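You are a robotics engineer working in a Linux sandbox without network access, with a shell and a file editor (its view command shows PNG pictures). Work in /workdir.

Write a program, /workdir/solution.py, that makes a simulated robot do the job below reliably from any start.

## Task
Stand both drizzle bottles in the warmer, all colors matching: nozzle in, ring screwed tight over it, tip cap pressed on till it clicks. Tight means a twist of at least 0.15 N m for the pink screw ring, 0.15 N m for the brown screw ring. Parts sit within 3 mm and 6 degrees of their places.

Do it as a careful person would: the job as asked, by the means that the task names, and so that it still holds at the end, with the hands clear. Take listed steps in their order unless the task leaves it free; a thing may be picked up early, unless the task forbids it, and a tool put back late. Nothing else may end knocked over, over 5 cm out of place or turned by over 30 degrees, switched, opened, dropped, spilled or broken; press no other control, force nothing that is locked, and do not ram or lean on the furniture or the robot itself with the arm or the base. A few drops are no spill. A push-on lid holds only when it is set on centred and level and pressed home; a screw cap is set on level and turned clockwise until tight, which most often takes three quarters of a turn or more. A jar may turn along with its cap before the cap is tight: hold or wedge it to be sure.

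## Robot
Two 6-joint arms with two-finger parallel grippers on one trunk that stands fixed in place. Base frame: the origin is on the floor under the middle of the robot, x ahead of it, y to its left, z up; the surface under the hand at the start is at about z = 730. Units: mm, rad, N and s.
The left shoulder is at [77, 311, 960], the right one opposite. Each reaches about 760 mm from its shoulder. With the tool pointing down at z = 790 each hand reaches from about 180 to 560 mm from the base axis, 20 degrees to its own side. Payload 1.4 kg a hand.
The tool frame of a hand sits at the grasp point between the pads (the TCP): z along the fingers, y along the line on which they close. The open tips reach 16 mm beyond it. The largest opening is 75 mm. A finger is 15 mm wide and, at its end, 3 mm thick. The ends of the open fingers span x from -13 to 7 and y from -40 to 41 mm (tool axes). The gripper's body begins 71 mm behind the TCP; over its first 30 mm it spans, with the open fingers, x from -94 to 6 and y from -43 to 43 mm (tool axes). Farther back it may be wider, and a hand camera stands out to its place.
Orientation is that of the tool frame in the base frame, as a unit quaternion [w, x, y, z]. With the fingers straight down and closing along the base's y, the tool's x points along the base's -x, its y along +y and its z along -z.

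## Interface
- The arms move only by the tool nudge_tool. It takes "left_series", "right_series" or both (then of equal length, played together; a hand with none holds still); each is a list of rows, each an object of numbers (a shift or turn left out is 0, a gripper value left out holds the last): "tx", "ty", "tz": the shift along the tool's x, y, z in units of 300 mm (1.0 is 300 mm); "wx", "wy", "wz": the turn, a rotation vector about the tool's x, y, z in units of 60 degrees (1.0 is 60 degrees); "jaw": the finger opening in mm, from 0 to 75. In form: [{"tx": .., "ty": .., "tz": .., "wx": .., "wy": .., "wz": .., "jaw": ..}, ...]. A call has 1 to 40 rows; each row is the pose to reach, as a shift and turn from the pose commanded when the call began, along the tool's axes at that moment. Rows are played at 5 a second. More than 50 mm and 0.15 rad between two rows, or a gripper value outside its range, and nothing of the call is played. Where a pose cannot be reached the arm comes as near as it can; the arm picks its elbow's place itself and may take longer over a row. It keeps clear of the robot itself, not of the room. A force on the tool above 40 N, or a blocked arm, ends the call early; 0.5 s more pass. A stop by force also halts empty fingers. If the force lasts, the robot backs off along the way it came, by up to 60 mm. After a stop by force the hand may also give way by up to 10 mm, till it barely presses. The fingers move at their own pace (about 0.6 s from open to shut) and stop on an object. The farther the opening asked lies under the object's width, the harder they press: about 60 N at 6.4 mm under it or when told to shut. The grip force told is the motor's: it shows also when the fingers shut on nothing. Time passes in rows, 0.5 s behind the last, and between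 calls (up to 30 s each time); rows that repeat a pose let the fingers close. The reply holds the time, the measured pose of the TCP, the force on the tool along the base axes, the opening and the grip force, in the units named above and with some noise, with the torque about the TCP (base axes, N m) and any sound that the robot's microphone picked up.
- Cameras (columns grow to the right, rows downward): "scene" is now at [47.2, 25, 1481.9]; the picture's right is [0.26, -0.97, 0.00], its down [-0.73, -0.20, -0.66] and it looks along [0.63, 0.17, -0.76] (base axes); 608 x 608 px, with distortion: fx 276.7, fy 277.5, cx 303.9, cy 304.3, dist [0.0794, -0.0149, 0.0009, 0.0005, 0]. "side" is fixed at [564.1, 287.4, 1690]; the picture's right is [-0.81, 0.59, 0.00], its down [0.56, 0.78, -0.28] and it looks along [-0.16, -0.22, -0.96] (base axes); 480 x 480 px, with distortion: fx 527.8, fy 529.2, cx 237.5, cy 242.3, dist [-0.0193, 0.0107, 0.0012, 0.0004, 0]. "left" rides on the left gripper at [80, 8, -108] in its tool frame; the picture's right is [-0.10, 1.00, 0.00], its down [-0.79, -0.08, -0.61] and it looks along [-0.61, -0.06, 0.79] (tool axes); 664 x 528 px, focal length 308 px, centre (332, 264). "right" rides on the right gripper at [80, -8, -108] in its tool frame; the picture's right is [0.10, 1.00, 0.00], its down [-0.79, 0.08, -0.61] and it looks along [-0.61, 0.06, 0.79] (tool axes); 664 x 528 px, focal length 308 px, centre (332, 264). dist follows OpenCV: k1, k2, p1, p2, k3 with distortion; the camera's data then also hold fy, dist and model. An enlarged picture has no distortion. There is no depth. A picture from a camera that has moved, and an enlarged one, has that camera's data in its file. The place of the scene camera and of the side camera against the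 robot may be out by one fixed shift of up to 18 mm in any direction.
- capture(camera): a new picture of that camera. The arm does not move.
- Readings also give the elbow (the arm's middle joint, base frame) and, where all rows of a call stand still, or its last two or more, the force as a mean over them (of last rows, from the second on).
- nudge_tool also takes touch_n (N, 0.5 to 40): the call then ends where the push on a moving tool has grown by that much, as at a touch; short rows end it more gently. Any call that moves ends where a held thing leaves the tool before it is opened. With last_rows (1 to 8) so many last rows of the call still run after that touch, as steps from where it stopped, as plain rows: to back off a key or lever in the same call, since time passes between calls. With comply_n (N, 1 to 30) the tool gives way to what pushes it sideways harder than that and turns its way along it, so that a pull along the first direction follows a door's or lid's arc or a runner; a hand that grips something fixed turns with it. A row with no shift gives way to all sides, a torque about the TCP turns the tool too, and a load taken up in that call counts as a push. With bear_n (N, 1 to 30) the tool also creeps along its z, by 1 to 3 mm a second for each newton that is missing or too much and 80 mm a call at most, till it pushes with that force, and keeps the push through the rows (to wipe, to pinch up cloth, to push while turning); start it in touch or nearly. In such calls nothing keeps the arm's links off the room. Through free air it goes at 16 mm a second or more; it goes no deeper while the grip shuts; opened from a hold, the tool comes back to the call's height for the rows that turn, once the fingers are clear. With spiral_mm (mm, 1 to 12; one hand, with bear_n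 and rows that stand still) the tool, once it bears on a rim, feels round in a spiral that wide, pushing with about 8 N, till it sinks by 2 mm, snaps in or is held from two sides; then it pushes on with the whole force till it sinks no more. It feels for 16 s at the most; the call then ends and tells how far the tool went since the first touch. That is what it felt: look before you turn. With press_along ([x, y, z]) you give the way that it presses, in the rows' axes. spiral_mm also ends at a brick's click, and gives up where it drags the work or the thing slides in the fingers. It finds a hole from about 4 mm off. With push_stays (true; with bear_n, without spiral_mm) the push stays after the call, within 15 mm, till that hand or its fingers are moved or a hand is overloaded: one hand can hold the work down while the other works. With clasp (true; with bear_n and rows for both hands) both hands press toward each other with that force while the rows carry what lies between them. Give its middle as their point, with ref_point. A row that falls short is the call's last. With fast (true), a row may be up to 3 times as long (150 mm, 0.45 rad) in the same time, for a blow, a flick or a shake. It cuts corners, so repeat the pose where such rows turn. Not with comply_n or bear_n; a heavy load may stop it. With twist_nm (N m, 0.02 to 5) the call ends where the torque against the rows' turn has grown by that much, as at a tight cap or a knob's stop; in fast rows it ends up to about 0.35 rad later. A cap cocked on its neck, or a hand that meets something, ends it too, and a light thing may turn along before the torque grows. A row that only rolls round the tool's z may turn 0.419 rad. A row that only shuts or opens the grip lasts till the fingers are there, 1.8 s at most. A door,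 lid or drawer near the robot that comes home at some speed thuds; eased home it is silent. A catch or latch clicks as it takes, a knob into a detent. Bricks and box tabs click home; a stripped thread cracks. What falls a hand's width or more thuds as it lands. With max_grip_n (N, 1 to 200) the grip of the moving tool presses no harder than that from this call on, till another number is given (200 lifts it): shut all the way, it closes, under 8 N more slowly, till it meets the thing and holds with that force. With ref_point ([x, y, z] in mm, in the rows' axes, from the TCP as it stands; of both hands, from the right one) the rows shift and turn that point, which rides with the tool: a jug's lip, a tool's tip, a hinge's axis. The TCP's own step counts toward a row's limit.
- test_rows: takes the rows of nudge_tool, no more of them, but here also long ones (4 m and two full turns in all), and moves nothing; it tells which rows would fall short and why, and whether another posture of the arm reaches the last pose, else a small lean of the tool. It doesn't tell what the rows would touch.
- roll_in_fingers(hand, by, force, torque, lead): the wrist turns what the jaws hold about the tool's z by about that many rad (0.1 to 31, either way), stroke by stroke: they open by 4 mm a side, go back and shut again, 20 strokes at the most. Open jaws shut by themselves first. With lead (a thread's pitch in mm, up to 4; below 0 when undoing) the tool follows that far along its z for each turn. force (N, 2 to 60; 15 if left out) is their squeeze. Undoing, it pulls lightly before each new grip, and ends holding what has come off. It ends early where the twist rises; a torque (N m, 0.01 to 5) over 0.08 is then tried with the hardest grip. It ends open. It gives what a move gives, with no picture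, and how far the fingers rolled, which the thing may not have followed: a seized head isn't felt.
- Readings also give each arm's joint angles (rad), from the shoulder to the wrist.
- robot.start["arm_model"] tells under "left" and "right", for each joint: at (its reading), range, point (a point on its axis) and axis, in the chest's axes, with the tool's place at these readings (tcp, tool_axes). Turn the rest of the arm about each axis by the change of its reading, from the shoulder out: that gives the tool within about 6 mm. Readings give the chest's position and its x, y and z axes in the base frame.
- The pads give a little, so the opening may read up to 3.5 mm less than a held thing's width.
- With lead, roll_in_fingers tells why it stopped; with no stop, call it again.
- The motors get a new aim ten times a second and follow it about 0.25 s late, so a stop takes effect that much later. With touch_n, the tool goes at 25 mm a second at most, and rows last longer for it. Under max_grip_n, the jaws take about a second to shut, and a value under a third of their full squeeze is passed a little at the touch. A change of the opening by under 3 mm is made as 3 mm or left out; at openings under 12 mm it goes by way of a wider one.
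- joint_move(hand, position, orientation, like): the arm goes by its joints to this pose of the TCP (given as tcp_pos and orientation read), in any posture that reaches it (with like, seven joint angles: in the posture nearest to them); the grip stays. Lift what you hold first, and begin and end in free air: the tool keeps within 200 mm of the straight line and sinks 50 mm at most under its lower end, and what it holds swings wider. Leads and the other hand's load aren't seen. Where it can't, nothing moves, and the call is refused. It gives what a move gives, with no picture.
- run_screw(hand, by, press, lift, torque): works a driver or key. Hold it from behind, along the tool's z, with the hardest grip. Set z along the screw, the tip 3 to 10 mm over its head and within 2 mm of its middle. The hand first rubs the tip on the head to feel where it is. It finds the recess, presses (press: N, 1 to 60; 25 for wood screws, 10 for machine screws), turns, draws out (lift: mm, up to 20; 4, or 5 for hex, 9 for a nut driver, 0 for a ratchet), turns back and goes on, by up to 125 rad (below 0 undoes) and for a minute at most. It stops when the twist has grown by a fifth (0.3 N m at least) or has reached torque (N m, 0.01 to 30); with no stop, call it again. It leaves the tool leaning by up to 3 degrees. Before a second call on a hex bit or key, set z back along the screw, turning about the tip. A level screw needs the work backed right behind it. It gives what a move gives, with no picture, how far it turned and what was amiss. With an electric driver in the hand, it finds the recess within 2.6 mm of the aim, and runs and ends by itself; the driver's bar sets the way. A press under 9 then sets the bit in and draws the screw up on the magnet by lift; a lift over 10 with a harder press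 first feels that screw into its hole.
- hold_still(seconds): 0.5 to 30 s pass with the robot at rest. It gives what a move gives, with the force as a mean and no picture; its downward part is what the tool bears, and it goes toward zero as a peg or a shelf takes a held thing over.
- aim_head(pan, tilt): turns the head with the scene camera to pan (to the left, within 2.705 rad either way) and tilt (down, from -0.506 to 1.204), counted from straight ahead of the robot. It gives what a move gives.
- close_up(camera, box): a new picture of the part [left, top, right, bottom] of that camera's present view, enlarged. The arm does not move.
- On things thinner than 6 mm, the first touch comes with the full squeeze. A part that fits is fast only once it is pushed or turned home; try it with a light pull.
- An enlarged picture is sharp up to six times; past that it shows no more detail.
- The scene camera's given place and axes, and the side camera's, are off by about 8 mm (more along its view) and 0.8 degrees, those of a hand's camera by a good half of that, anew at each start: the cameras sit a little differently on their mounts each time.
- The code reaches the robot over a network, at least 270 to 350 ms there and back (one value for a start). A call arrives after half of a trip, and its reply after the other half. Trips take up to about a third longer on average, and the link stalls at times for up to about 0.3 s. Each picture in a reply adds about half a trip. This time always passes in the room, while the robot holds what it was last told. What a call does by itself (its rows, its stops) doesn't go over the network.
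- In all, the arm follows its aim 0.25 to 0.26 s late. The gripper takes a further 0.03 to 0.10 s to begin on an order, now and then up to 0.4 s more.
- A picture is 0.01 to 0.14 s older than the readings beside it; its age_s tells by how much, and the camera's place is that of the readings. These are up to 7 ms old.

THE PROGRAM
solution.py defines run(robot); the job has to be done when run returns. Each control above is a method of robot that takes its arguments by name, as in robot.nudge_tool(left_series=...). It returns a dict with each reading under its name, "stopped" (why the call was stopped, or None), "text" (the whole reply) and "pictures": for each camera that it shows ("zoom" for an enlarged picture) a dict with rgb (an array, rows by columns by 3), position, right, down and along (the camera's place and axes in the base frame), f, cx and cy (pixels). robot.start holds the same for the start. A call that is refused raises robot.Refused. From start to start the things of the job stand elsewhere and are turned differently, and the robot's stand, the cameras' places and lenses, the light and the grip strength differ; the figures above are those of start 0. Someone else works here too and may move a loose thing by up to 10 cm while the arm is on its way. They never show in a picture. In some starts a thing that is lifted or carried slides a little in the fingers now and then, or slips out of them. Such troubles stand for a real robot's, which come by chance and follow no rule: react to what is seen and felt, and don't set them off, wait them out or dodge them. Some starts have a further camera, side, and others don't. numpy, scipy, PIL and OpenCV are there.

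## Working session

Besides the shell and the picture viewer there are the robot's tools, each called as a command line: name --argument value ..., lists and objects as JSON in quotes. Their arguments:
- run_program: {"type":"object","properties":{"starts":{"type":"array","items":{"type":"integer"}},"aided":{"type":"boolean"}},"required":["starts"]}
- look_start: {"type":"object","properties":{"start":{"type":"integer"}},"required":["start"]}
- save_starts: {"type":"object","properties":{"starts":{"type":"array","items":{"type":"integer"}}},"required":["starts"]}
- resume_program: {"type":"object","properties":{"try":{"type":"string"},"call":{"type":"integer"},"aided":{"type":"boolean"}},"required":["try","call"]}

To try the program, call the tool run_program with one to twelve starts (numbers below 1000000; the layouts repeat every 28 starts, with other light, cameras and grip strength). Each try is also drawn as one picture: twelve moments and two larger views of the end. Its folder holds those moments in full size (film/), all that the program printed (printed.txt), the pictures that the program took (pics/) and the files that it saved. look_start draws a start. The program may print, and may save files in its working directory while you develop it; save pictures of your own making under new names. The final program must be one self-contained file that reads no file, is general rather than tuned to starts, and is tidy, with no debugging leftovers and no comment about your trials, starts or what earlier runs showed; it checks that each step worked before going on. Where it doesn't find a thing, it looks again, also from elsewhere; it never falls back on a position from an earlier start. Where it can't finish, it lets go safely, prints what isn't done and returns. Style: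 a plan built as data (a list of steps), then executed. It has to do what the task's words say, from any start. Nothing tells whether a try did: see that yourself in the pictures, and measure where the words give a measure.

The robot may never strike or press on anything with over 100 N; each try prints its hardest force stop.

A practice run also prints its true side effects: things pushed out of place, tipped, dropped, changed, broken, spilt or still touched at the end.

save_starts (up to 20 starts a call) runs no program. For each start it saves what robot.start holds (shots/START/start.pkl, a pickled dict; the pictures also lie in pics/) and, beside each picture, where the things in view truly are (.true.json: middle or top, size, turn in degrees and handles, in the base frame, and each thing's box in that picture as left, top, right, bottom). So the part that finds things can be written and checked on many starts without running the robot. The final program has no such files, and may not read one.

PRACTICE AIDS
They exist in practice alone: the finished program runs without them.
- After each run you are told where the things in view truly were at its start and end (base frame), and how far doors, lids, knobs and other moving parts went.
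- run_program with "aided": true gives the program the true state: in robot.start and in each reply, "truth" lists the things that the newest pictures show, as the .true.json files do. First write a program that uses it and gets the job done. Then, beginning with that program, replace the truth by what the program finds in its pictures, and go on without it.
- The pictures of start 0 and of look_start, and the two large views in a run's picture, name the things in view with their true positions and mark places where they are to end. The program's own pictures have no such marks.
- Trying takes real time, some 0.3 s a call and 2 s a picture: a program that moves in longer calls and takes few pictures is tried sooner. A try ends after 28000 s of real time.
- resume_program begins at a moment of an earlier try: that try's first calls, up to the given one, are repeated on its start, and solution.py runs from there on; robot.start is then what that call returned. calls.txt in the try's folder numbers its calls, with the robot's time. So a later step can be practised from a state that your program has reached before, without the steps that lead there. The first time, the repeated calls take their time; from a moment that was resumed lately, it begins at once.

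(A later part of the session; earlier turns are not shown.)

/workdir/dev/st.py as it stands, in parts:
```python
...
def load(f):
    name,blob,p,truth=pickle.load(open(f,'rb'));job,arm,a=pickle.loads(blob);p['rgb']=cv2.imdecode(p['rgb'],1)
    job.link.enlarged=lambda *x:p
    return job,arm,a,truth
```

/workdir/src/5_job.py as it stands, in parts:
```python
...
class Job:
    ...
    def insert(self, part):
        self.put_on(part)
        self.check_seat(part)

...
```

run_program --starts '[213,214,215,216,217,218,219,220,221,222,223,224]' --aided false

```text
start 213: the program ran to its end; ended at 910 s after 395 calls; force stops 0; side effects: none; picture: runs/028_start213/film.png
truly, at the start (base frame, mm): bottle warmer middle [532.0, 146.0, 752.0], turned -99.0 degrees; pink drizzle bottle middle [465.0, 311.0, 788.0], turned -107.0 degrees; pink nozzle middle [535.0, -3.0, 755.0], turned 96.0 degrees; brown drizzle bottle middle [493.0, 386.0, 788.0], turned -107.0 degrees; brown nozzle middle [481.0, -69.0, 755.0], turned 96.0 degrees; pink screw ring middle [488.0, -129.0, 742.0], turned 96.0 degrees; pink tip cap middle [543.0, -62.0, 745.0], turned 96.0 degrees; brown screw ring middle [475.0, -9.0, 742.0], turned 96.0 degrees; brown tip cap middle [548.0, -122.0, 745.0], turned 96.0 degrees; nozzle tray middle [511.0, -66.0, 735.0], turned -84.0 degrees; bottle tray middle [477.0, 350.0, 735.0], turned -107.0 degrees
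truly, at the end (base frame, mm): bottle warmer middle [531.0, 146.0, 752.0], turned -100.0 degrees; pink drizzle bottle middle [540.0, 191.0, 792.0], turned -100.0 degrees; pink nozzle middle [540.0, 191.0, 860.0], turned 123.0 degrees; brown drizzle bottle middle [523.0, 102.0, 792.0], turned 169.0 degrees; brown nozzle middle [523.0, 102.0, 860.0], turned 110.0 degrees; pink screw ring middle [540.0, 191.0, 844.0], turned 112.0 degrees; pink tip cap middle [540.0, 191.0, 876.0], turned 127.0 degrees; brown screw ring middle [523.0, 102.0, 844.0], turned 101.0 degrees; brown tip cap middle [523.0, 102.0, 876.0], turned 129.0 degrees; bottle tray middle [477.0, 350.0, 735.0], turned -107.0 degrees; nozzle tray middle [511.0, -66.0, 735.0], turned -84.0 degrees
All done.

start 214: the program ran to its end; ended at 885 s after 397 calls; force stops 0; side effects: none; picture: runs/028_start214/film.png
truly, at the start (base frame, mm): bottle warmer middle [452.0, 157.0, 752.0], turned 151.0 degrees; pink drizzle bottle middle [507.0, 327.0, 788.0], turned -71.0 degrees; pink nozzle middle [536.0, -17.0, 755.0], turned 88.0 degrees; brown drizzle bottle middle [486.0, 404.0, 788.0], turned -71.0 degrees; brown nozzle middle [474.0, -75.0, 755.0], turned 88.0 degrees; pink screw ring middle [471.0, -135.0, 742.0], turned 88.0 degrees; pink tip cap middle [536.0, -77.0, 745.0], turned 88.0 degrees; brown screw ring middle [476.0, -15.0, 742.0], turned 88.0 degrees; brown tip cap middle [531.0, -137.0, 745.0], turned 88.0 degrees; nozzle tray middle [504.0, -76.0, 735.0], turned -92.0 degrees; bottle tray middle [494.0, 364.0, 735.0], turned -71.0 degrees
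truly, at the end (base frame, mm): bottle warmer middle [452.0, 157.0, 752.0], turned 151.0 degrees; pink drizzle bottle middle [491.0, 134.0, 792.0], turned -120.0 degrees; pink nozzle middle [491.0, 134.0, 860.0], turned 107.0 degrees; brown drizzle bottle middle [413.0, 179.0, 792.0], turned -121.0 degrees; brown nozzle middle [412.0, 179.0, 860.0], turned 103.0 degrees; pink screw ring middle [491.0, 134.0, 844.0], turned 104.0 degrees; pink tip cap middle [491.0, 134.0, 876.0], turned 108.0 degrees; brown screw ring middle [413.0, 179.0, 844.0], turned 103.0 degrees; brown tip cap middle [412.0, 179.0, 876.0], turned 115.0 degrees; bottle tray middle [494.0, 364.0, 735.0], turned -71.0 degrees; nozzle tray middle [504.0, -76.0, 735.0], turned -92.0 degrees
Setback (screw the brown ring tight): the brown ring is not where it was
All done.

start 215: the program ran to its end; ended at 966 s after 419 calls; force stops 0; side effects: none; picture: runs/028_start215/film.png
truly, at the start (base frame, mm): bottle warmer middle [489.0, 122.0, 752.0], turned -69.0 degrees; pink drizzle bottle middle [507.0, 323.0, 788.0], turned -84.0 degrees; pink nozzle middle [521.0, -63.0, 755.0], turned 93.0 degrees; brown drizzle bottle middle [504.0, 403.0, 788.0], turned -84.0 degrees; brown nozzle middle [465.0, -127.0, 755.0], turned 93.0 degrees; pink screw ring middle [468.0, -187.0, 742.0], turned 93.0 degrees; pink tip cap middle [527.0, -123.0, 745.0], turned 93.0 degrees; brown screw ring middle [461.0, -67.0, 742.0], turned 93.0 degrees; brown tip cap middle [528.0, -183.0, 745.0], turned 93.0 degrees; nozzle tray middle [495.0, -125.0, 735.0], turned -87.0 degrees; bottle tray middle [503.0, 363.0, 735.0], turned -84.0 degrees
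truly, at the end (base frame, mm): bottle warmer middle [489.0, 122.0, 752.0], turned -70.0 degrees; pink drizzle bottle middle [474.0, 164.0, 792.0], turned -70.0 degrees; pink nozzle middle [475.0, 164.0, 860.0], turned 105.0 degrees; brown drizzle bottle middle [505.0, 80.0, 792.0], turned -161.0 degrees; brown nozzle middle [505.0, 80.0, 860.0], turned 103.0 degrees; pink screw ring middle [474.0, 164.0, 844.0], turned 110.0 degrees; pink tip cap middle [475.0, 164.0, 876.0], turned 122.0 degrees; brown screw ring middle [505.0, 80.0, 844.0], turned 94.0 degrees; brown tip cap middle [505.0, 80.0, 876.0], turned 156.0 degrees; bottle tray middle [503.0, 363.0, 735.0], turned -84.0 degrees; nozzle tray middle [495.0, -125.0, 735.0], turned -87.0 degrees
Setback (put the pink nozzle in its bottle): the left arm was stopped in row 1 (left hand): the held thing left the tool; the commanded pose is now the measured one
All done.

start 216: the program ran to its end; ended at 847 s after 375 calls; force stops 0; side effects: none; picture: runs/028_start216/film.png
truly, at the start (base frame, mm): bottle warmer middle [452.0, 178.0, 752.0], turned -67.0 degrees; pink drizzle bottle middle [549.0, 382.0, 788.0], turned -87.0 degrees; pink nozzle middle [505.0, -31.0, 755.0], turned 96.0 degrees; brown drizzle bottle middle [550.0, 462.0, 788.0], turned -87.0 degrees; brown nozzle middle [452.0, -97.0, 755.0], turned 96.0 degrees; pink screw ring middle [459.0, -157.0, 742.0], turned 96.0 degrees; pink tip cap middle [514.0, -90.0, 745.0], turned 96.0 degrees; brown screw ring middle [445.0, -37.0, 742.0], turned 96.0 degrees; brown tip cap middle [518.0, -150.0, 745.0], turned 96.0 degrees; nozzle tray middle [482.0, -94.0, 735.0], turned -84.0 degrees; bottle tray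 middle [547.0, 422.0, 735.0], turned -87.0 degrees
truly, at the end (base frame, mm): bottle warmer middle [453.0, 178.0, 752.0], turned -68.0 degrees; pink drizzle bottle middle [436.0, 220.0, 792.0], turned -70.0 degrees; pink nozzle middle [436.0, 220.0, 860.0], turned 130.0 degrees; brown drizzle bottle middle [470.0, 136.0, 792.0], turned -70.0 degrees; brown nozzle middle [469.0, 136.0, 860.0], turned 112.0 degrees; pink screw ring middle [436.0, 220.0, 844.0], turned 119.0 degrees; pink tip cap middle [436.0, 220.0, 876.0], turned 120.0 degrees; brown screw ring middle [470.0, 136.0, 844.0], turned 103.0 degrees; brown tip cap middle [469.0, 136.0, 876.0], turned 126.0 degrees; bottle tray middle [547.0, 422.0, 735.0], turned -87.0 degrees; nozzle tray middle [482.0, -94.0, 735.0], turned -84.0 degrees
Setback (put the pink nozzle in its bottle): the pink nozzle is not where it was
All done.

start 217: the program ran to its end; ended at 898 s after 394 calls; force stops 0; side effects: none; picture: runs/028_start217/film.png
truly, at the start (base frame, mm): bottle warmer middle [453.0, 176.0, 752.0], turned -150.0 degrees; pink drizzle bottle middle [503.0, 365.0, 788.0], turned -82.0 degrees; pink nozzle middle [525.0, -19.0, 755.0], turned 94.0 degrees; brown drizzle bottle middle [496.0, 445.0, 788.0], turned -82.0 degrees; brown nozzle middle [469.0, -82.0, 755.0], turned 94.0 degrees; pink screw ring middle [473.0, -142.0, 742.0], turned 94.0 degrees; pink tip cap middle [531.0, -78.0, 745.0], turned 94.0 degrees; brown screw ring middle [465.0, -23.0, 742.0], turned 94.0 degrees; brown tip cap middle [533.0, -138.0, 745.0], turned 94.0 degrees; nozzle tray middle [499.0, -80.0, 735.0], turned -86.0 degrees; bottle tray middle [497.0, 405.0, 735.0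], turned -82.0 degrees
truly, at the end (base frame, mm): bottle warmer middle [453.0, 176.0, 752.0], turned -150.0 degrees; pink drizzle bottle middle [493.0, 198.0, 792.0], turned -60.0 degrees; pink nozzle middle [493.0, 198.0, 860.0], turned 118.0 degrees; brown drizzle bottle middle [414.0, 154.0, 792.0], turned -151.0 degrees; brown nozzle middle [414.0, 153.0, 860.0], turned 114.0 degrees; pink screw ring middle [493.0, 198.0, 844.0], turned 116.0 degrees; pink tip cap middle [493.0, 198.0, 876.0], turned 127.0 degrees; brown screw ring middle [414.0, 154.0, 844.0], turned 102.0 degrees; brown tip cap middle [414.0, 153.0, 876.0], turned 118.0 degrees; bottle tray middle [497.0, 405.0, 735.0], turned -82.0 degrees; nozzle tray middle [499.0, -80.0, 735.0], turned -86.0 degrees
All done.

start 218: the program ran to its end; ended at 901 s after 404 calls; force stops 0; side effects: none; picture: runs/028_start218/film.png
truly, at the start (base frame, mm): bottle warmer middle [503.0, 149.0, 752.0], turned -60.0 degrees; pink drizzle bottle middle [532.0, 337.0, 788.0], turned -86.0 degrees; pink nozzle middle [522.0, -37.0, 755.0], turned 96.0 degrees; brown drizzle bottle middle [532.0, 417.0, 788.0], turned -86.0 degrees; brown nozzle middle [469.0, -102.0, 755.0], turned 96.0 degrees; pink screw ring middle [474.0, -162.0, 742.0], turned 96.0 degrees; pink tip cap middle [530.0, -96.0, 745.0], turned 96.0 degrees; brown screw ring middle [463.0, -43.0, 742.0], turned 96.0 degrees; brown tip cap middle [534.0, -156.0, 745.0], turned 96.0 degrees; nozzle tray middle [498.0, -99.0, 735.0], turned -84.0 degrees; bottle tray middle [529.0, 376.0, 735.0], turned -86.0 degrees
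truly, at the end (base frame, mm): bottle warmer middle [503.0, 150.0, 752.0], turned -60.0 degrees; pink drizzle bottle middle [481.0, 189.0, 792.0], turned -151.0 degrees; pink nozzle middle [482.0, 189.0, 860.0], turned 102.0 degrees; brown drizzle bottle middle [525.0, 111.0, 792.0], turned -152.0 degrees; brown nozzle middle [525.0, 111.0, 860.0], turned 123.0 degrees; pink screw ring middle [481.0, 189.0, 844.0], turned 103.0 degrees; pink tip cap middle [482.0, 189.0, 876.0], turned 113.0 degrees; brown screw ring middle [525.0, 111.0, 844.0], turned 98.0 degrees; brown tip cap middle [525.0, 111.0, 876.0], turned 127.0 degrees; bottle tray middle [529.0, 376.0, 735.0], turned -86.0 degrees; nozzle tray middle [498.0, -99.0, 735.0], turned -84.0 degrees
All done.

start 219: the program ran to its end; ended at 912 s after 391 calls; force stops 0; side effects: none; picture: runs/028_start219/film.png
truly, at the start (base frame, mm): bottle warmer middle [448.0, 204.0, 752.0], turned 163.0 degrees; pink drizzle bottle middle [536.0, 381.0, 788.0], turned -74.0 degrees; pink nozzle middle [500.0, -4.0, 755.0], turned 111.0 degrees; brown drizzle bottle middle [519.0, 459.0, 788.0], turned -74.0 degrees; brown nozzle middle [466.0, -82.0, 755.0], turned 111.0 degrees; pink screw ring middle [487.0, -138.0, 742.0], turned 111.0 degrees; pink tip cap middle [523.0, -59.0, 745.0], turned 111.0 degrees; brown screw ring middle [444.0, -26.0, 742.0], turned 111.0 degrees; brown tip cap middle [543.0, -116.0, 745.0], turned 111.0 degrees; nozzle tray middle [493.0, -71.0, 735.0], turned -69.0 degrees; bottle tray middle [525.0, 419.0, 735.0], turned -74.0 degrees
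truly, at the end (base frame, mm): bottle warmer middle [448.0, 204.0, 752.0], turned 163.0 degrees; pink drizzle bottle middle [491.0, 191.0, 792.0], turned -107.0 degrees; pink nozzle middle [492.0, 191.0, 860.0], turned 123.0 degrees; brown drizzle bottle middle [405.0, 217.0, 792.0], turned -108.0 degrees; brown nozzle middle [405.0, 217.0, 860.0], turned 138.0 degrees; pink screw ring middle [491.0, 191.0, 844.0], turned 131.0 degrees; pink tip cap middle [492.0, 191.0, 876.0], turned 135.0 degrees; brown screw ring middle [405.0, 217.0, 844.0], turned 121.0 degrees; brown tip cap middle [405.0, 217.0, 876.0], turned 131.0 degrees; bottle tray middle [525.0, 419.0, 735.0], turned -74.0 degrees; nozzle tray middle [494.0, -71.0, 735.0], turned -69.0 degrees
All done.

start 220: the program ran to its end; ended at 1078 s after 475 calls; force stops 0; side effects: none; picture: runs/028_start220/film.png
truly, at the start (base frame, mm): bottle warmer middle [514.0, 87.0, 752.0], turned -165.0 degrees; pink drizzle bottle middle [530.0, 247.0, 788.0], turned -84.0 degrees; pink nozzle middle [520.0, -132.0, 755.0], turned 100.0 degrees; brown drizzle bottle middle [527.0, 327.0, 788.0], turned -84.0 degrees; brown nozzle middle [472.0, -202.0, 755.0], turned 100.0 degrees; pink screw ring middle [482.0, -261.0, 742.0], turned 100.0 degrees; pink tip cap middle [533.0, -191.0, 745.0], turned 100.0 degrees; brown screw ring middle [461.0, -143.0, 742.0], turned 100.0 degrees; brown tip cap middle [541.0, -251.0, 745.0], turned 100.0 degrees; nozzle tray middle [501.0, -197.0, 735.0], turned -80.0 degrees; bottle tray middle [526.0, 287.0, 735.0], turned -84.0 degrees
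truly, at the end (base frame, mm): bottle warmer middle [514.0, 87.0, 752.0], turned -165.0 degrees; pink drizzle bottle middle [558.0, 98.0, 792.0], turned -77.0 degrees; pink nozzle middle [558.0, 98.0, 860.0], turned 117.0 degrees; brown drizzle bottle middle [470.0, 76.0, 792.0], turned -76.0 degrees; brown nozzle middle [470.0, 76.0, 860.0], turned 125.0 degrees; pink screw ring middle [558.0, 98.0, 844.0], turned 151.0 degrees; pink tip cap middle [558.0, 98.0, 876.0], turned 89.0 degrees; brown screw ring middle [470.0, 76.0, 844.0], turned 116.0 degrees; brown tip cap middle [470.0, 76.0, 876.0], turned 172.0 degrees; nozzle tray middle [501.0, -197.0, 735.0], turned -80.0 degrees; bottle tray middle [526.0, 287.0, 735.0], turned -84.0 degrees
All done.

start 221: the program ran to its end; ended at 918 s after 401 calls; force stops 0; side effects: none; picture: runs/028_start221/film.png
truly, at the start (base frame, mm): bottle warmer middle [487.0, 159.0, 752.0], turned -92.0 degrees; pink drizzle bottle middle [463.0, 342.0, 788.0], turned -86.0 degrees; pink nozzle middle [538.0, -14.0, 755.0], turned 83.0 degrees; brown drizzle bottle middle [463.0, 422.0, 788.0], turned -86.0 degrees; brown nozzle middle [472.0, -66.0, 755.0], turned 83.0 degrees; pink screw ring middle [465.0, -126.0, 742.0], turned 83.0 degrees; pink tip cap middle [533.0, -74.0, 745.0], turned 83.0 degrees; brown screw ring middle [479.0, -7.0, 742.0], turned 83.0 degrees; brown tip cap middle [524.0, -133.0, 745.0], turned 83.0 degrees; nozzle tray middle [501.0, -70.0, 735.0], turned -97.0 degrees; bottle tray middle [460.0, 382.0, 735.0], turned -86.0 degrees
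truly, at the end (base frame, mm): bottle warmer middle [487.0, 159.0, 752.0], turned -92.0 degrees; pink drizzle bottle middle [488.0, 204.0, 792.0], turned -93.0 degrees; pink nozzle middle [489.0, 204.0, 860.0], turned 109.0 degrees; brown drizzle bottle middle [485.0, 114.0, 792.0], turned -94.0 degrees; brown nozzle middle [485.0, 114.0, 860.0], turned 100.0 degrees; pink screw ring middle [488.0, 204.0, 844.0], turned 107.0 degrees; pink tip cap middle [489.0, 204.0, 876.0], turned 114.0 degrees; brown screw ring middle [485.0, 114.0, 844.0], turned 90.0 degrees; brown tip cap middle [485.0, 114.0, 876.0], turned 103.0 degrees; bottle tray middle [460.0, 382.0, 735.0], turned -86.0 degrees; nozzle tray middle [502.0, -70.0, 735.0], turned -97.0 degrees
Setback (screw the brown ring tight): the brown ring is not where it was
All done.

start 222: the program ran to its end; ended at 856 s after 373 calls; force stops 0; side effects: none; picture: runs/028_start222/film.png
truly, at the start (base frame, mm): bottle warmer middle [444.0, 148.0, 752.0], turned -174.0 degrees; pink drizzle bottle middle [519.0, 311.0, 788.0], turned -67.0 degrees; pink nozzle middle [531.0, -36.0, 755.0], turned 86.0 degrees; brown drizzle bottle middle [493.0, 387.0, 788.0], turned -67.0 degrees; brown nozzle middle [466.0, -92.0, 755.0], turned 86.0 degrees; pink screw ring middle [462.0, -151.0, 742.0], turned 86.0 degrees; pink tip cap middle [528.0, -96.0, 745.0], turned 86.0 degrees; brown screw ring middle [471.0, -32.0, 742.0], turned 86.0 degrees; brown tip cap middle [521.0, -156.0, 745.0], turned 86.0 degrees; nozzle tray middle [496.0, -94.0, 735.0], turned -94.0 degrees; bottle tray middle [504.0, 348.0, 735.0], turned -67.0 degrees
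truly, at the end (base frame, mm): bottle warmer middle [444.0, 148.0, 752.0], turned -174.0 degrees; pink drizzle bottle middle [489.0, 152.0, 792.0], turned -85.0 degrees; pink nozzle middle [489.0, 152.0, 860.0], turned 104.0 degrees; brown drizzle bottle middle [399.0, 143.0, 792.0], turned -85.0 degrees; brown nozzle middle [399.0, 144.0, 860.0], turned 101.0 degrees; pink screw ring middle [489.0, 152.0, 844.0], turned 109.0 degrees; pink tip cap middle [489.0, 152.0, 876.0], turned 100.0 degrees; brown screw ring middle [399.0, 143.0, 844.0], turned 87.0 degrees; brown tip cap middle [399.0, 144.0, 876.0], turned 110.0 degrees; bottle tray middle [504.0, 348.0, 735.0], turned -67.0 degrees; nozzle tray middle [496.0, -94.0, 735.0], turned -94.0 degrees
All done.

start 223: the program ran to its end; ended at 886 s after 393 calls; force stops 0; side effects: none; picture: runs/028_start223/film.png
truly, at the start (base frame, mm): bottle warmer middle [527.0, 154.0, 752.0], turned 86.0 degrees; pink drizzle bottle middle [466.0, 358.0, 788.0], turned -107.0 degrees; pink nozzle middle [537.0, 3.0, 755.0], turned 89.0 degrees; brown drizzle bottle middle [494.0, 433.0, 788.0], turned -107.0 degrees; brown nozzle middle [476.0, -56.0, 755.0], turned 89.0 degrees; pink screw ring middle [475.0, -116.0, 742.0], turned 89.0 degrees; pink tip cap middle [538.0, -57.0, 745.0], turned 89.0 degrees; brown screw ring middle [477.0, 4.0, 742.0], turned 89.0 degrees; brown tip cap middle [535.0, -117.0, 745.0], turned 89.0 degrees; nozzle tray middle [506.0, -56.0, 735.0], turned -91.0 degrees; bottle tray middle [477.0, 396.0, 735.0], turned -107.0 degrees
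truly, at the end (base frame, mm): bottle warmer middle [527.0, 153.0, 752.0], turned 86.0 degrees; pink drizzle bottle middle [524.0, 109.0, 792.0], turned -94.0 degrees; pink nozzle middle [524.0, 109.0, 860.0], turned 98.0 degrees; brown drizzle bottle middle [530.0, 198.0, 792.0], turned -96.0 degrees; brown nozzle middle [530.0, 199.0, 860.0], turned 111.0 degrees; pink screw ring middle [524.0, 109.0, 844.0], turned 100.0 degrees; pink tip cap middle [524.0, 109.0, 876.0], turned 105.0 degrees; brown screw ring middle [530.0, 198.0, 844.0], turned 101.0 degrees; brown tip cap middle [530.0, 199.0, 876.0], turned 101.0 degrees; bottle tray middle [477.0, 396.0, 735.0], turned -107.0 degrees; nozzle tray middle [506.0, -56.0, 735.0], turned -91.0 degrees
Setback (press the brown cap on): the brown cap is not where it was
All done.

start 224: the program ran to its end; ended at 892 s after 396 calls; force stops 0; side effects: none; picture: runs/028_start224/film.png
truly, at the start (base frame, mm): bottle warmer middle [487.0, 169.0, 752.0], turned 123.0 degrees; pink drizzle bottle middle [505.0, 345.0, 788.0], turned -54.0 degrees; pink nozzle middle [538.0, -27.0, 755.0], turned 92.0 degrees; brown drizzle bottle middle [461.0, 412.0, 788.0], turned -54.0 degrees; brown nozzle middle [481.0, -90.0, 755.0], turned 92.0 degrees; pink screw ring middle [483.0, -150.0, 742.0], turned 92.0 degrees; pink tip cap middle [543.0, -87.0, 745.0], turned 92.0 degrees; brown screw ring middle [478.0, -30.0, 742.0], turned 92.0 degrees; brown tip cap middle [543.0, -147.0, 745.0], turned 92.0 degrees; bottle tray middle [481.0, 377.0, 735.0], turned -54.0 degrees; nozzle tray middle [511.0, -88.0, 735.0], turned -88.0 degrees
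truly, at the end (base frame, mm): bottle warmer middle [487.0, 169.0, 752.0], turned 122.0 degrees; pink drizzle bottle middle [511.0, 131.0, 792.0], turned -59.0 degrees; pink nozzle middle [511.0, 131.0, 860.0], turned 113.0 degrees; brown drizzle bottle middle [463.0, 207.0, 792.0], turned -148.0 degrees; brown nozzle middle [464.0, 207.0, 860.0], turned 119.0 degrees; pink screw ring middle [511.0, 131.0, 844.0], turned 110.0 degrees; pink tip cap middle [511.0, 131.0, 876.0], turned 117.0 degrees; brown screw ring middle [463.0, 207.0, 844.0], turned 110.0 degrees; brown tip cap middle [464.0, 207.0, 876.0], turned 131.0 degrees; bottle tray middle [481.0, 377.0, 735.0], turned -54.0 degrees; nozzle tray middle [511.0, -88.0, 735.0], turned -88.0 degrees
All done.
```

View /workdir/runs/028_start215/film.png

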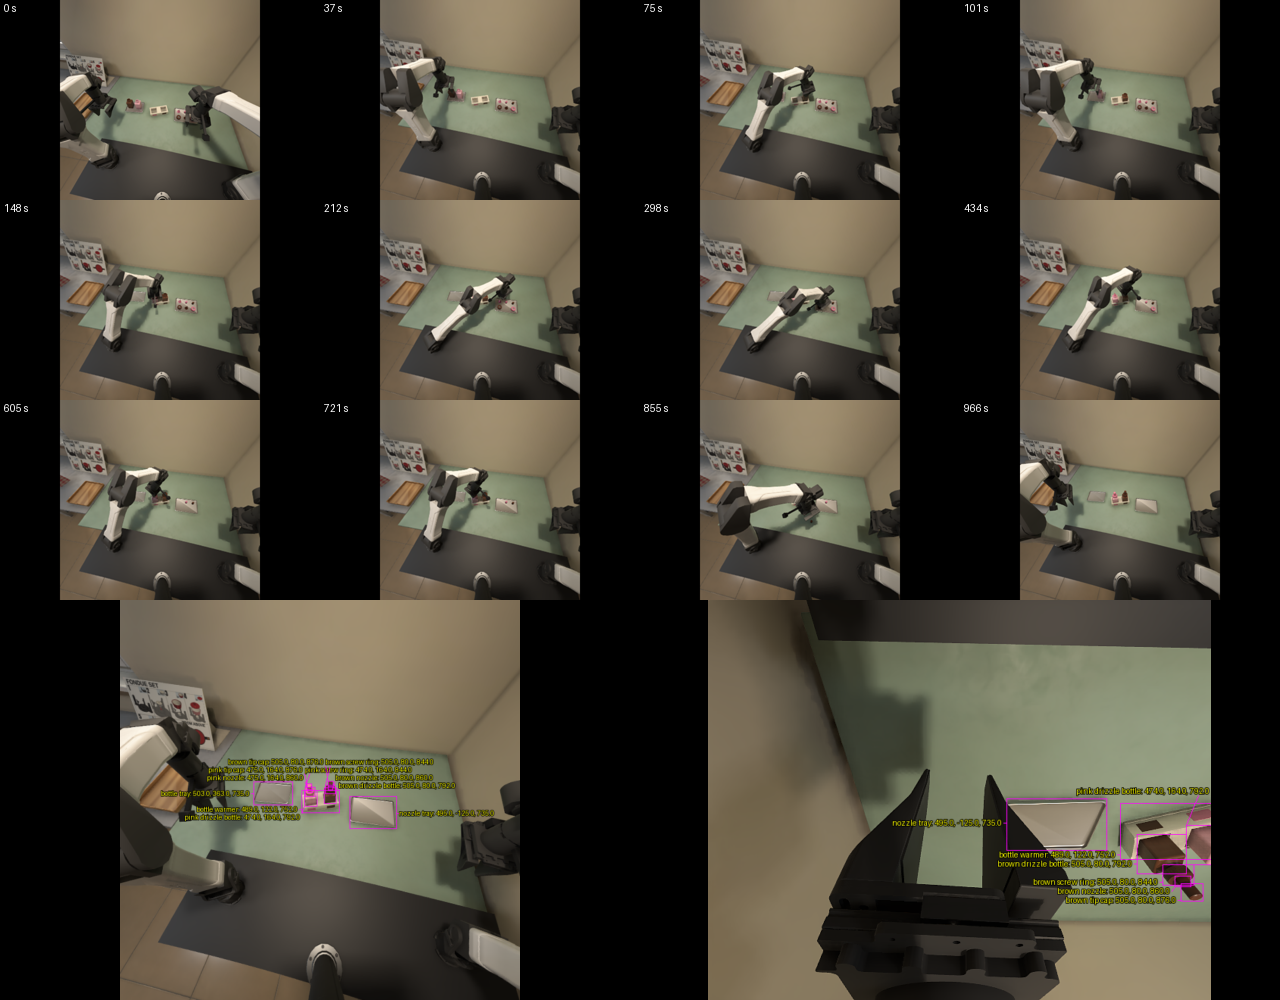

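```bash
cd /workdir && ls runs/028_start215 runs/028_start215/film; ls runs/028_start215/pics | wc -l; sed -n 85,150p runs/028_start215/calls.txt | cut -c1-200 | tr '\n' ';'
```

```text
runs/028_start215:
calls.txt
film
film.png
pics
printed.txt
solution.py

runs/028_start215/film:
00_0s.png
01_37s.png
02_75s.png
03_101s.png
04_148s.png
05_212s.png
06_298s.png
07_434s.png
08_605s.png
09_721s.png
10_855s.png
11_966s.png
244
85 152.4 s nudge_tool;86 152.8 s close_up;87 153.6 s close_up;88 159.1 s nudge_tool;89 159.5 s close_up;90 160.2 s close_up;91 164.3 s nudge_tool;92 164.7 s close_up;93 168.1 s nudge_tool;94 168.4 s close_up;95 171.3 s nudge_tool;96 171.7 s close_up;97 173.4 s nudge_tool;98 174.9 s nudge_tool;99 177.4 s nudge_tool;100 179.7 s nudge_tool;101 180.2 s close_up;102 184.7 s nudge_tool;103 185.1 s close_up;104 185.8 s close_up;105 188.1 s nudge_tool;106 190.0 s nudge_tool;107 191.7 s nudge_tool;108 193.4 s nudge_tool;109 195.1 s nudge_tool;110 196.2 s nudge_tool;111 197.9 s nudge_tool;112 200.0 s nudge_tool;113 201.9 s nudge_tool;114 202.3 s close_up;115 203.1 s close_up;116 206.8 s nudge_tool;117 207.1 s close_up;118 207.8 s close_up;119 211.9 s nudge_tool;120 212.3 s close_up;121 215.2 s nudge_tool;122 215.6 s close_up;123 218.1 s nudge_tool;124 218.5 s close_up;125 220.3 s nudge_tool;126 222.4 s nudge_tool;127 224.1 s nudge_tool;128 226.2 s nudge_tool;129 228.3 s nudge_tool;130 229.5 s joint_move;131 233.2 s nudge_tool;132 233.7 s close_up;133 234.3 s close_up;134 238.4 s nudge_tool;135 238.8 s close_up;136 241.7 s nudge_tool;137 242.1 s close_up;138 244.6 s nudge_tool;139 244.9 s close_up;140 246.7 s nudge_tool;141 248.2 s nudge_tool;142 250.7 s nudge_tool;143 253.0 s nudge_tool;144 253.4 s close_up;145 259.5 s nudge_tool;146 259.9 s close_up;147 260.6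 s close_up;148 262.8 s nudge_tool;149 264.7 s nudge_tool;150 266.4 s nudge_tool;
```

```bash
cd /workdir && ls runs/028_start215/pics | grep png | sed -n 38,56p | tr '\n' ' '; ls runs/028_start215/pics | head -5; cat dev/mont.py
```

```text
114_zoom.png 117_zoom.png 119_zoom.png 125_zoom.png 127_zoom.png 128_zoom.png 140_zoom.png 141_zoom.png 143_zoom.png 144_zoom.png 147_zoom.png 149_zoom.png 151_zoom.png 160_zoom.png 161_zoom.png 164_zoom.png 166_zoom.png 168_zoom.png 174_zoom.png 000_left.json
000_left.png
000_right.json
000_right.png
000_scene.json
import sys,cv2,numpy as np
def mont(files,out,cols=3,scale=1.0,crop=None):
    ims=[]
    for f in files:
        im=cv2.imread(f) if isinstance(f,str) else f
        if crop: im=im[crop[1]:crop[3],crop[0]:crop[2]]
        if scale!=1: im=cv2.resize(im,None,fx=scale,fy=scale,interpolation=cv2.INTER_AREA if scale<1 else cv2.INTER_CUBIC)
        if isinstance(f,str): cv2.putText(im,'/'.join(f.split('/')[-3:]),(3,12),0,0.4,(0,255,255),1)
        ims.append(im)
    h=max(i.shape[0] for i in ims); w=max(i.shape[1] for i in ims)
    rows=(len(ims)+cols-1)//cols
    M=np.zeros((rows*h,cols*w,3),np.uint8)
    for k,i in enumerate(ims): M[k//cols*h:k//cols*h+i.shape[0],k%cols*w:k%cols*w+i.shape[1]]=i
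    cv2.imwrite(out,M)
if __name__=='__main__':
    mont(sys.argv[4:],sys.argv[1],int(sys.argv[2]),float(sys.argv[3]))
```

```bash
cd /workdir && python3 - <<'E'
import numpy as np
# warmer x,y,yaw ; pink bottle x,y,yaw ; brown bottle x,y,yaw
R={213:(531,146,-100,540,191,-100,523,102,169),214:(452,157,151,491,134,-120,413,179,-121),215:(489,122,-70,474,164,-70,505,80,-161),
216:(453,178,-68,436,220,-70,470,136,-70),217:(453,176,-150,493,198,-60,414,154,-151),218:(503,150,-60,481,189,-151,525,111,-152),
219:(448,204,163,491,191,-107,405,217,-108),220:(514,87,-165,558,98,-77,470,76,-76),221:(487,159,-92,488,204,-93,485,114,-94),
222:(444,148,-174,489,152,-85,399,143,-85),223:(527,153,86,524,109,-94,530,198,-96),224:(487,169,122,511,131,-59,463,207,-148)}
for s,r in R.items():
    a=np.radians(r[2]);M=np.array([[np.cos(a),np.sin(a)],[-np.sin(a),np.cos(a)]])
    p=M@(np.array(r[3:5])-r[:2]);b=M@(np.array(r[6:8])-r[:2])
    print(s,'pink off',(p-(-45,0)).round(1),'brown off',(b-(45,0)).round(1),'yaw off',(r[5]-r[2]+45)%90-45,(r[8]-r[2]+45)%90-45)
E
```

```text
213 pink off [-0.9  1. ] brown off [-0.3 -0.2] yaw off 0 -1
214 pink off [-0.3  1.2] brown off [-0.2 -0.3] yaw off -1 -2
215 pink off [0.4 0.3] brown off [-0.1  0.7] yaw off 0 -1
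216 pink off [-0.3 -0. ] brown off [0.3 0. ] yaw off -2 -2
217 pink off [-0.6  0.9] brown off [-0.2 -0.4] yaw off 0 -1
218 pink off [0.2 0.4] brown off [-0.2 -0.4] yaw off -1 -2
219 pink off [ 0.1 -0.1] brown off [-0.1  0.1] yaw off 0 -1
220 pink off [-0.3  0.8] brown off [ 0.3 -0.8] yaw off -2 -1
221 pink off [-0.  -0.6] brown off [ 0.  -0.4] yaw off -1 -2
222 pink off [-0.2  0.7] brown off [0.3 0.3] yaw off -1 -1
223 pink off [ 0.9 -0.1] brown off [0.1 0.1] yaw off 0 -2
224 pink off [ 0.1 -0.2] brown off [-0.1  0.2] yaw off -1 0
```

```bash
cd /workdir && ls runs/028_start215/pics/*.png | sed 's/.*\///' | tr '\n' ' ' | cut -c1-900; echo; grep -n -E "close_up|capture" runs/028_start215/calls.txt | sed -n 50,72p | tr '\n' ';'
```

```text
000_left.png 000_right.png 000_scene.png 000_side.png 001_zoom.png 006_zoom.png 007_zoom.png 012_zoom.png 014_scene.png 015_zoom.png 016_zoom.png 017_zoom.png 020_zoom.png 021_zoom.png 024_zoom.png 027_zoom.png 028_zoom.png 031_zoom.png 033_zoom.png 036_zoom.png 041_zoom.png 044_zoom.png 046_zoom.png 067_zoom.png 068_zoom.png 071_zoom.png 072_zoom.png 074_zoom.png 077_zoom.png 079_zoom.png 084_zoom.png 087_zoom.png 089_zoom.png 107_zoom.png 108_zoom.png 111_zoom.png 112_zoom.png 114_zoom.png 117_zoom.png 119_zoom.png 125_zoom.png 127_zoom.png 128_zoom.png 140_zoom.png 141_zoom.png 143_zoom.png 144_zoom.png 147_zoom.png 149_zoom.png 151_zoom.png 160_zoom.png 161_zoom.png 164_zoom.png 166_zoom.png 168_zoom.png 174_zoom.png 176_zoom.png 177_zoom.png 188_zoom.png 189_zoom.png 192_zoom.png 193_zoom.png 195_zoom.png 197_zoom.png 199_zoom.png 205_zoom.png 207_zoom.png 208_zoom.png 223_zoom.png 

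137:137 242.1 s close_up;139:139 244.9 s close_up;144:144 253.4 s close_up;146:146 259.9 s close_up;147:147 260.6 s close_up;157:157 277.2 s close_up;158:158 277.9 s close_up;160:160 282.8 s close_up;161:161 283.5 s close_up;163:163 287.9 s close_up;165:165 291.9 s close_up;167:167 294.7 s close_up;172:172 302.6 s close_up;174:174 308.1 s close_up;175:175 308.9 s close_up;188:188 343.3 s close_up;196:196 373.7 s close_up;203:203 400.0 s close_up;210:210 426.6 s close_up;222:222 461.4 s close_up;229:229 488.4 s close_up;236:236 515.6 s close_up;247:247 534.0 s close_up;
```

```bash
cd /workdir && p=runs/028_start215/pics; python3 dev/mont.py /tmp/m215.png 3 0.6 $p/143_zoom.png $p/149_zoom.png $p/151_zoom.png $p/160_zoom.png $p/168_zoom.png $p/174_zoom.png
```

```text
(no output)
```

View /tmp/m215.png

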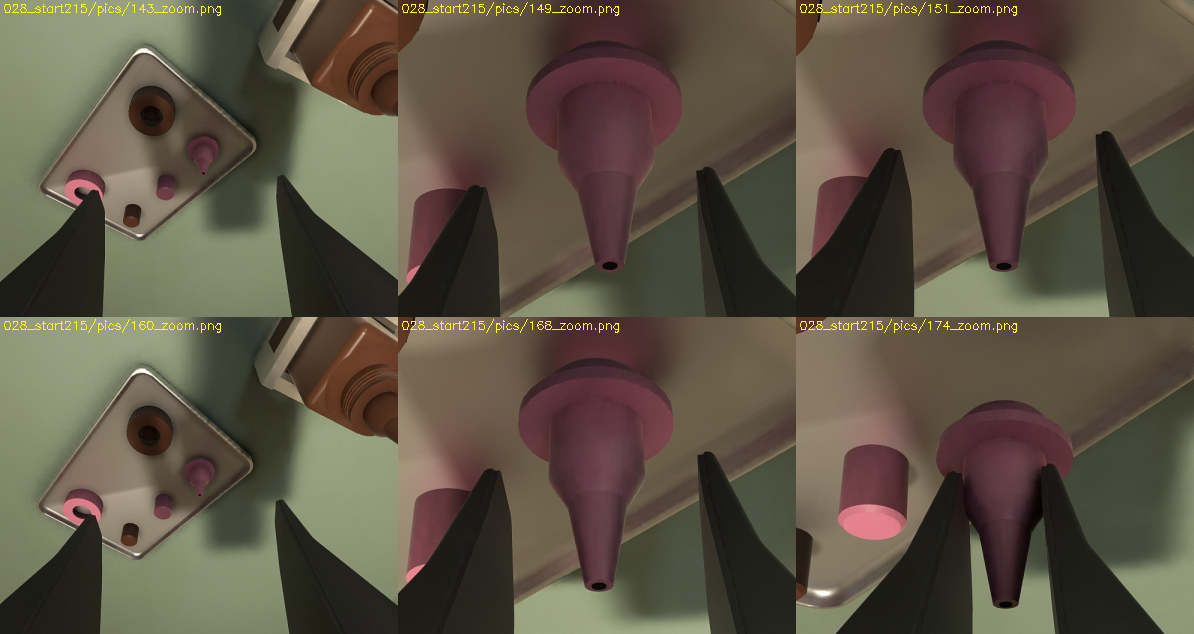

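```bash
cd /workdir && python3 - <<'E'
import glob,json,os,sys,numpy as np,cv2
sys.path.insert(0,'dev')
from mont import mont
# wide views (small focal length) of the left hand camera that look at the parts' tray
for s in (214,216,221,223):
    rows=[]
    for f in sorted(glob.glob(f'runs/028_start{s}/pics/*_zoom.json')):
        j=json.load(open(f))
        rows.append((os.path.basename(f)[:3],j))
    wide=[(n,j) for n,j in rows if j['position'][2]<1200 and j['position'][2]>960 and j['f']<750]
    print(s,[(n,int(j['f']),int(j['position'][1])) for n,j in wide])
E
```

```text
214 [('001', 474, 166), ('006', 649, 368), ('007', 474, -109), ('012', 701, -319), ('020', 529, 228), ('026', 492, 323), ('074', 490, 369), ('116', 552, 95), ('155', 552, 52), ('189', 559, 4), ('282', 570, 102), ('289', 567, 105), ('374', 556, 50), ('414', 537, 7)]
216 [('001', 474, 190), ('006', 676, 370), ('007', 474, -121), ('012', 714, -321), ('020', 536, 257), ('027', 496, 417), ('069', 495, 360), ('109', 559, 78), ('140', 559, 93), ('147', 555, 94), ('178', 573, 100), ('265', 548, 6), ('359', 527, 10), ('391', 558, 53)]
221 [('001', 474, 469), ('006', 687, 369), ('007', 474, -191), ('012', 737, -319), ('020', 540, 215), ('027', 498, 367), ('072', 502, 333), ('114', 561, 55), ('153', 563, 101), ('190', 578, 114), ('202', 580, 117), ('289', 568, 20), ('380', 537, 16), ('412', 568, 60)]
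223 [('001', 474, 154), ('006', 673, 370), ('007', 474, -140), ('012', 694, -320), ('020', 537, 224), ('026', 496, 338), ('069', 498, 379), ('117', 556, 115), ('152', 563, 66), ('182', 564, 21), ('280', 575, 114), ('373', 554, 59), ('404', 544, 23), ('414', 546, 24)]
```

```bash
cd /workdir && r=runs/028_start; python3 dev/mont.py /tmp/mv.png 4 0.48 ${r}214/pics/282_zoom.png ${r}216/pics/140_zoom.png ${r}221/pics/190_zoom.png ${r}223/pics/404_zoom.png ${r}214/pics/289_zoom.png ${r}216/pics/147_zoom.png ${r}221/pics/202_zoom.png ${r}223/pics/414_zoom.png
```

```text
(no output)
```

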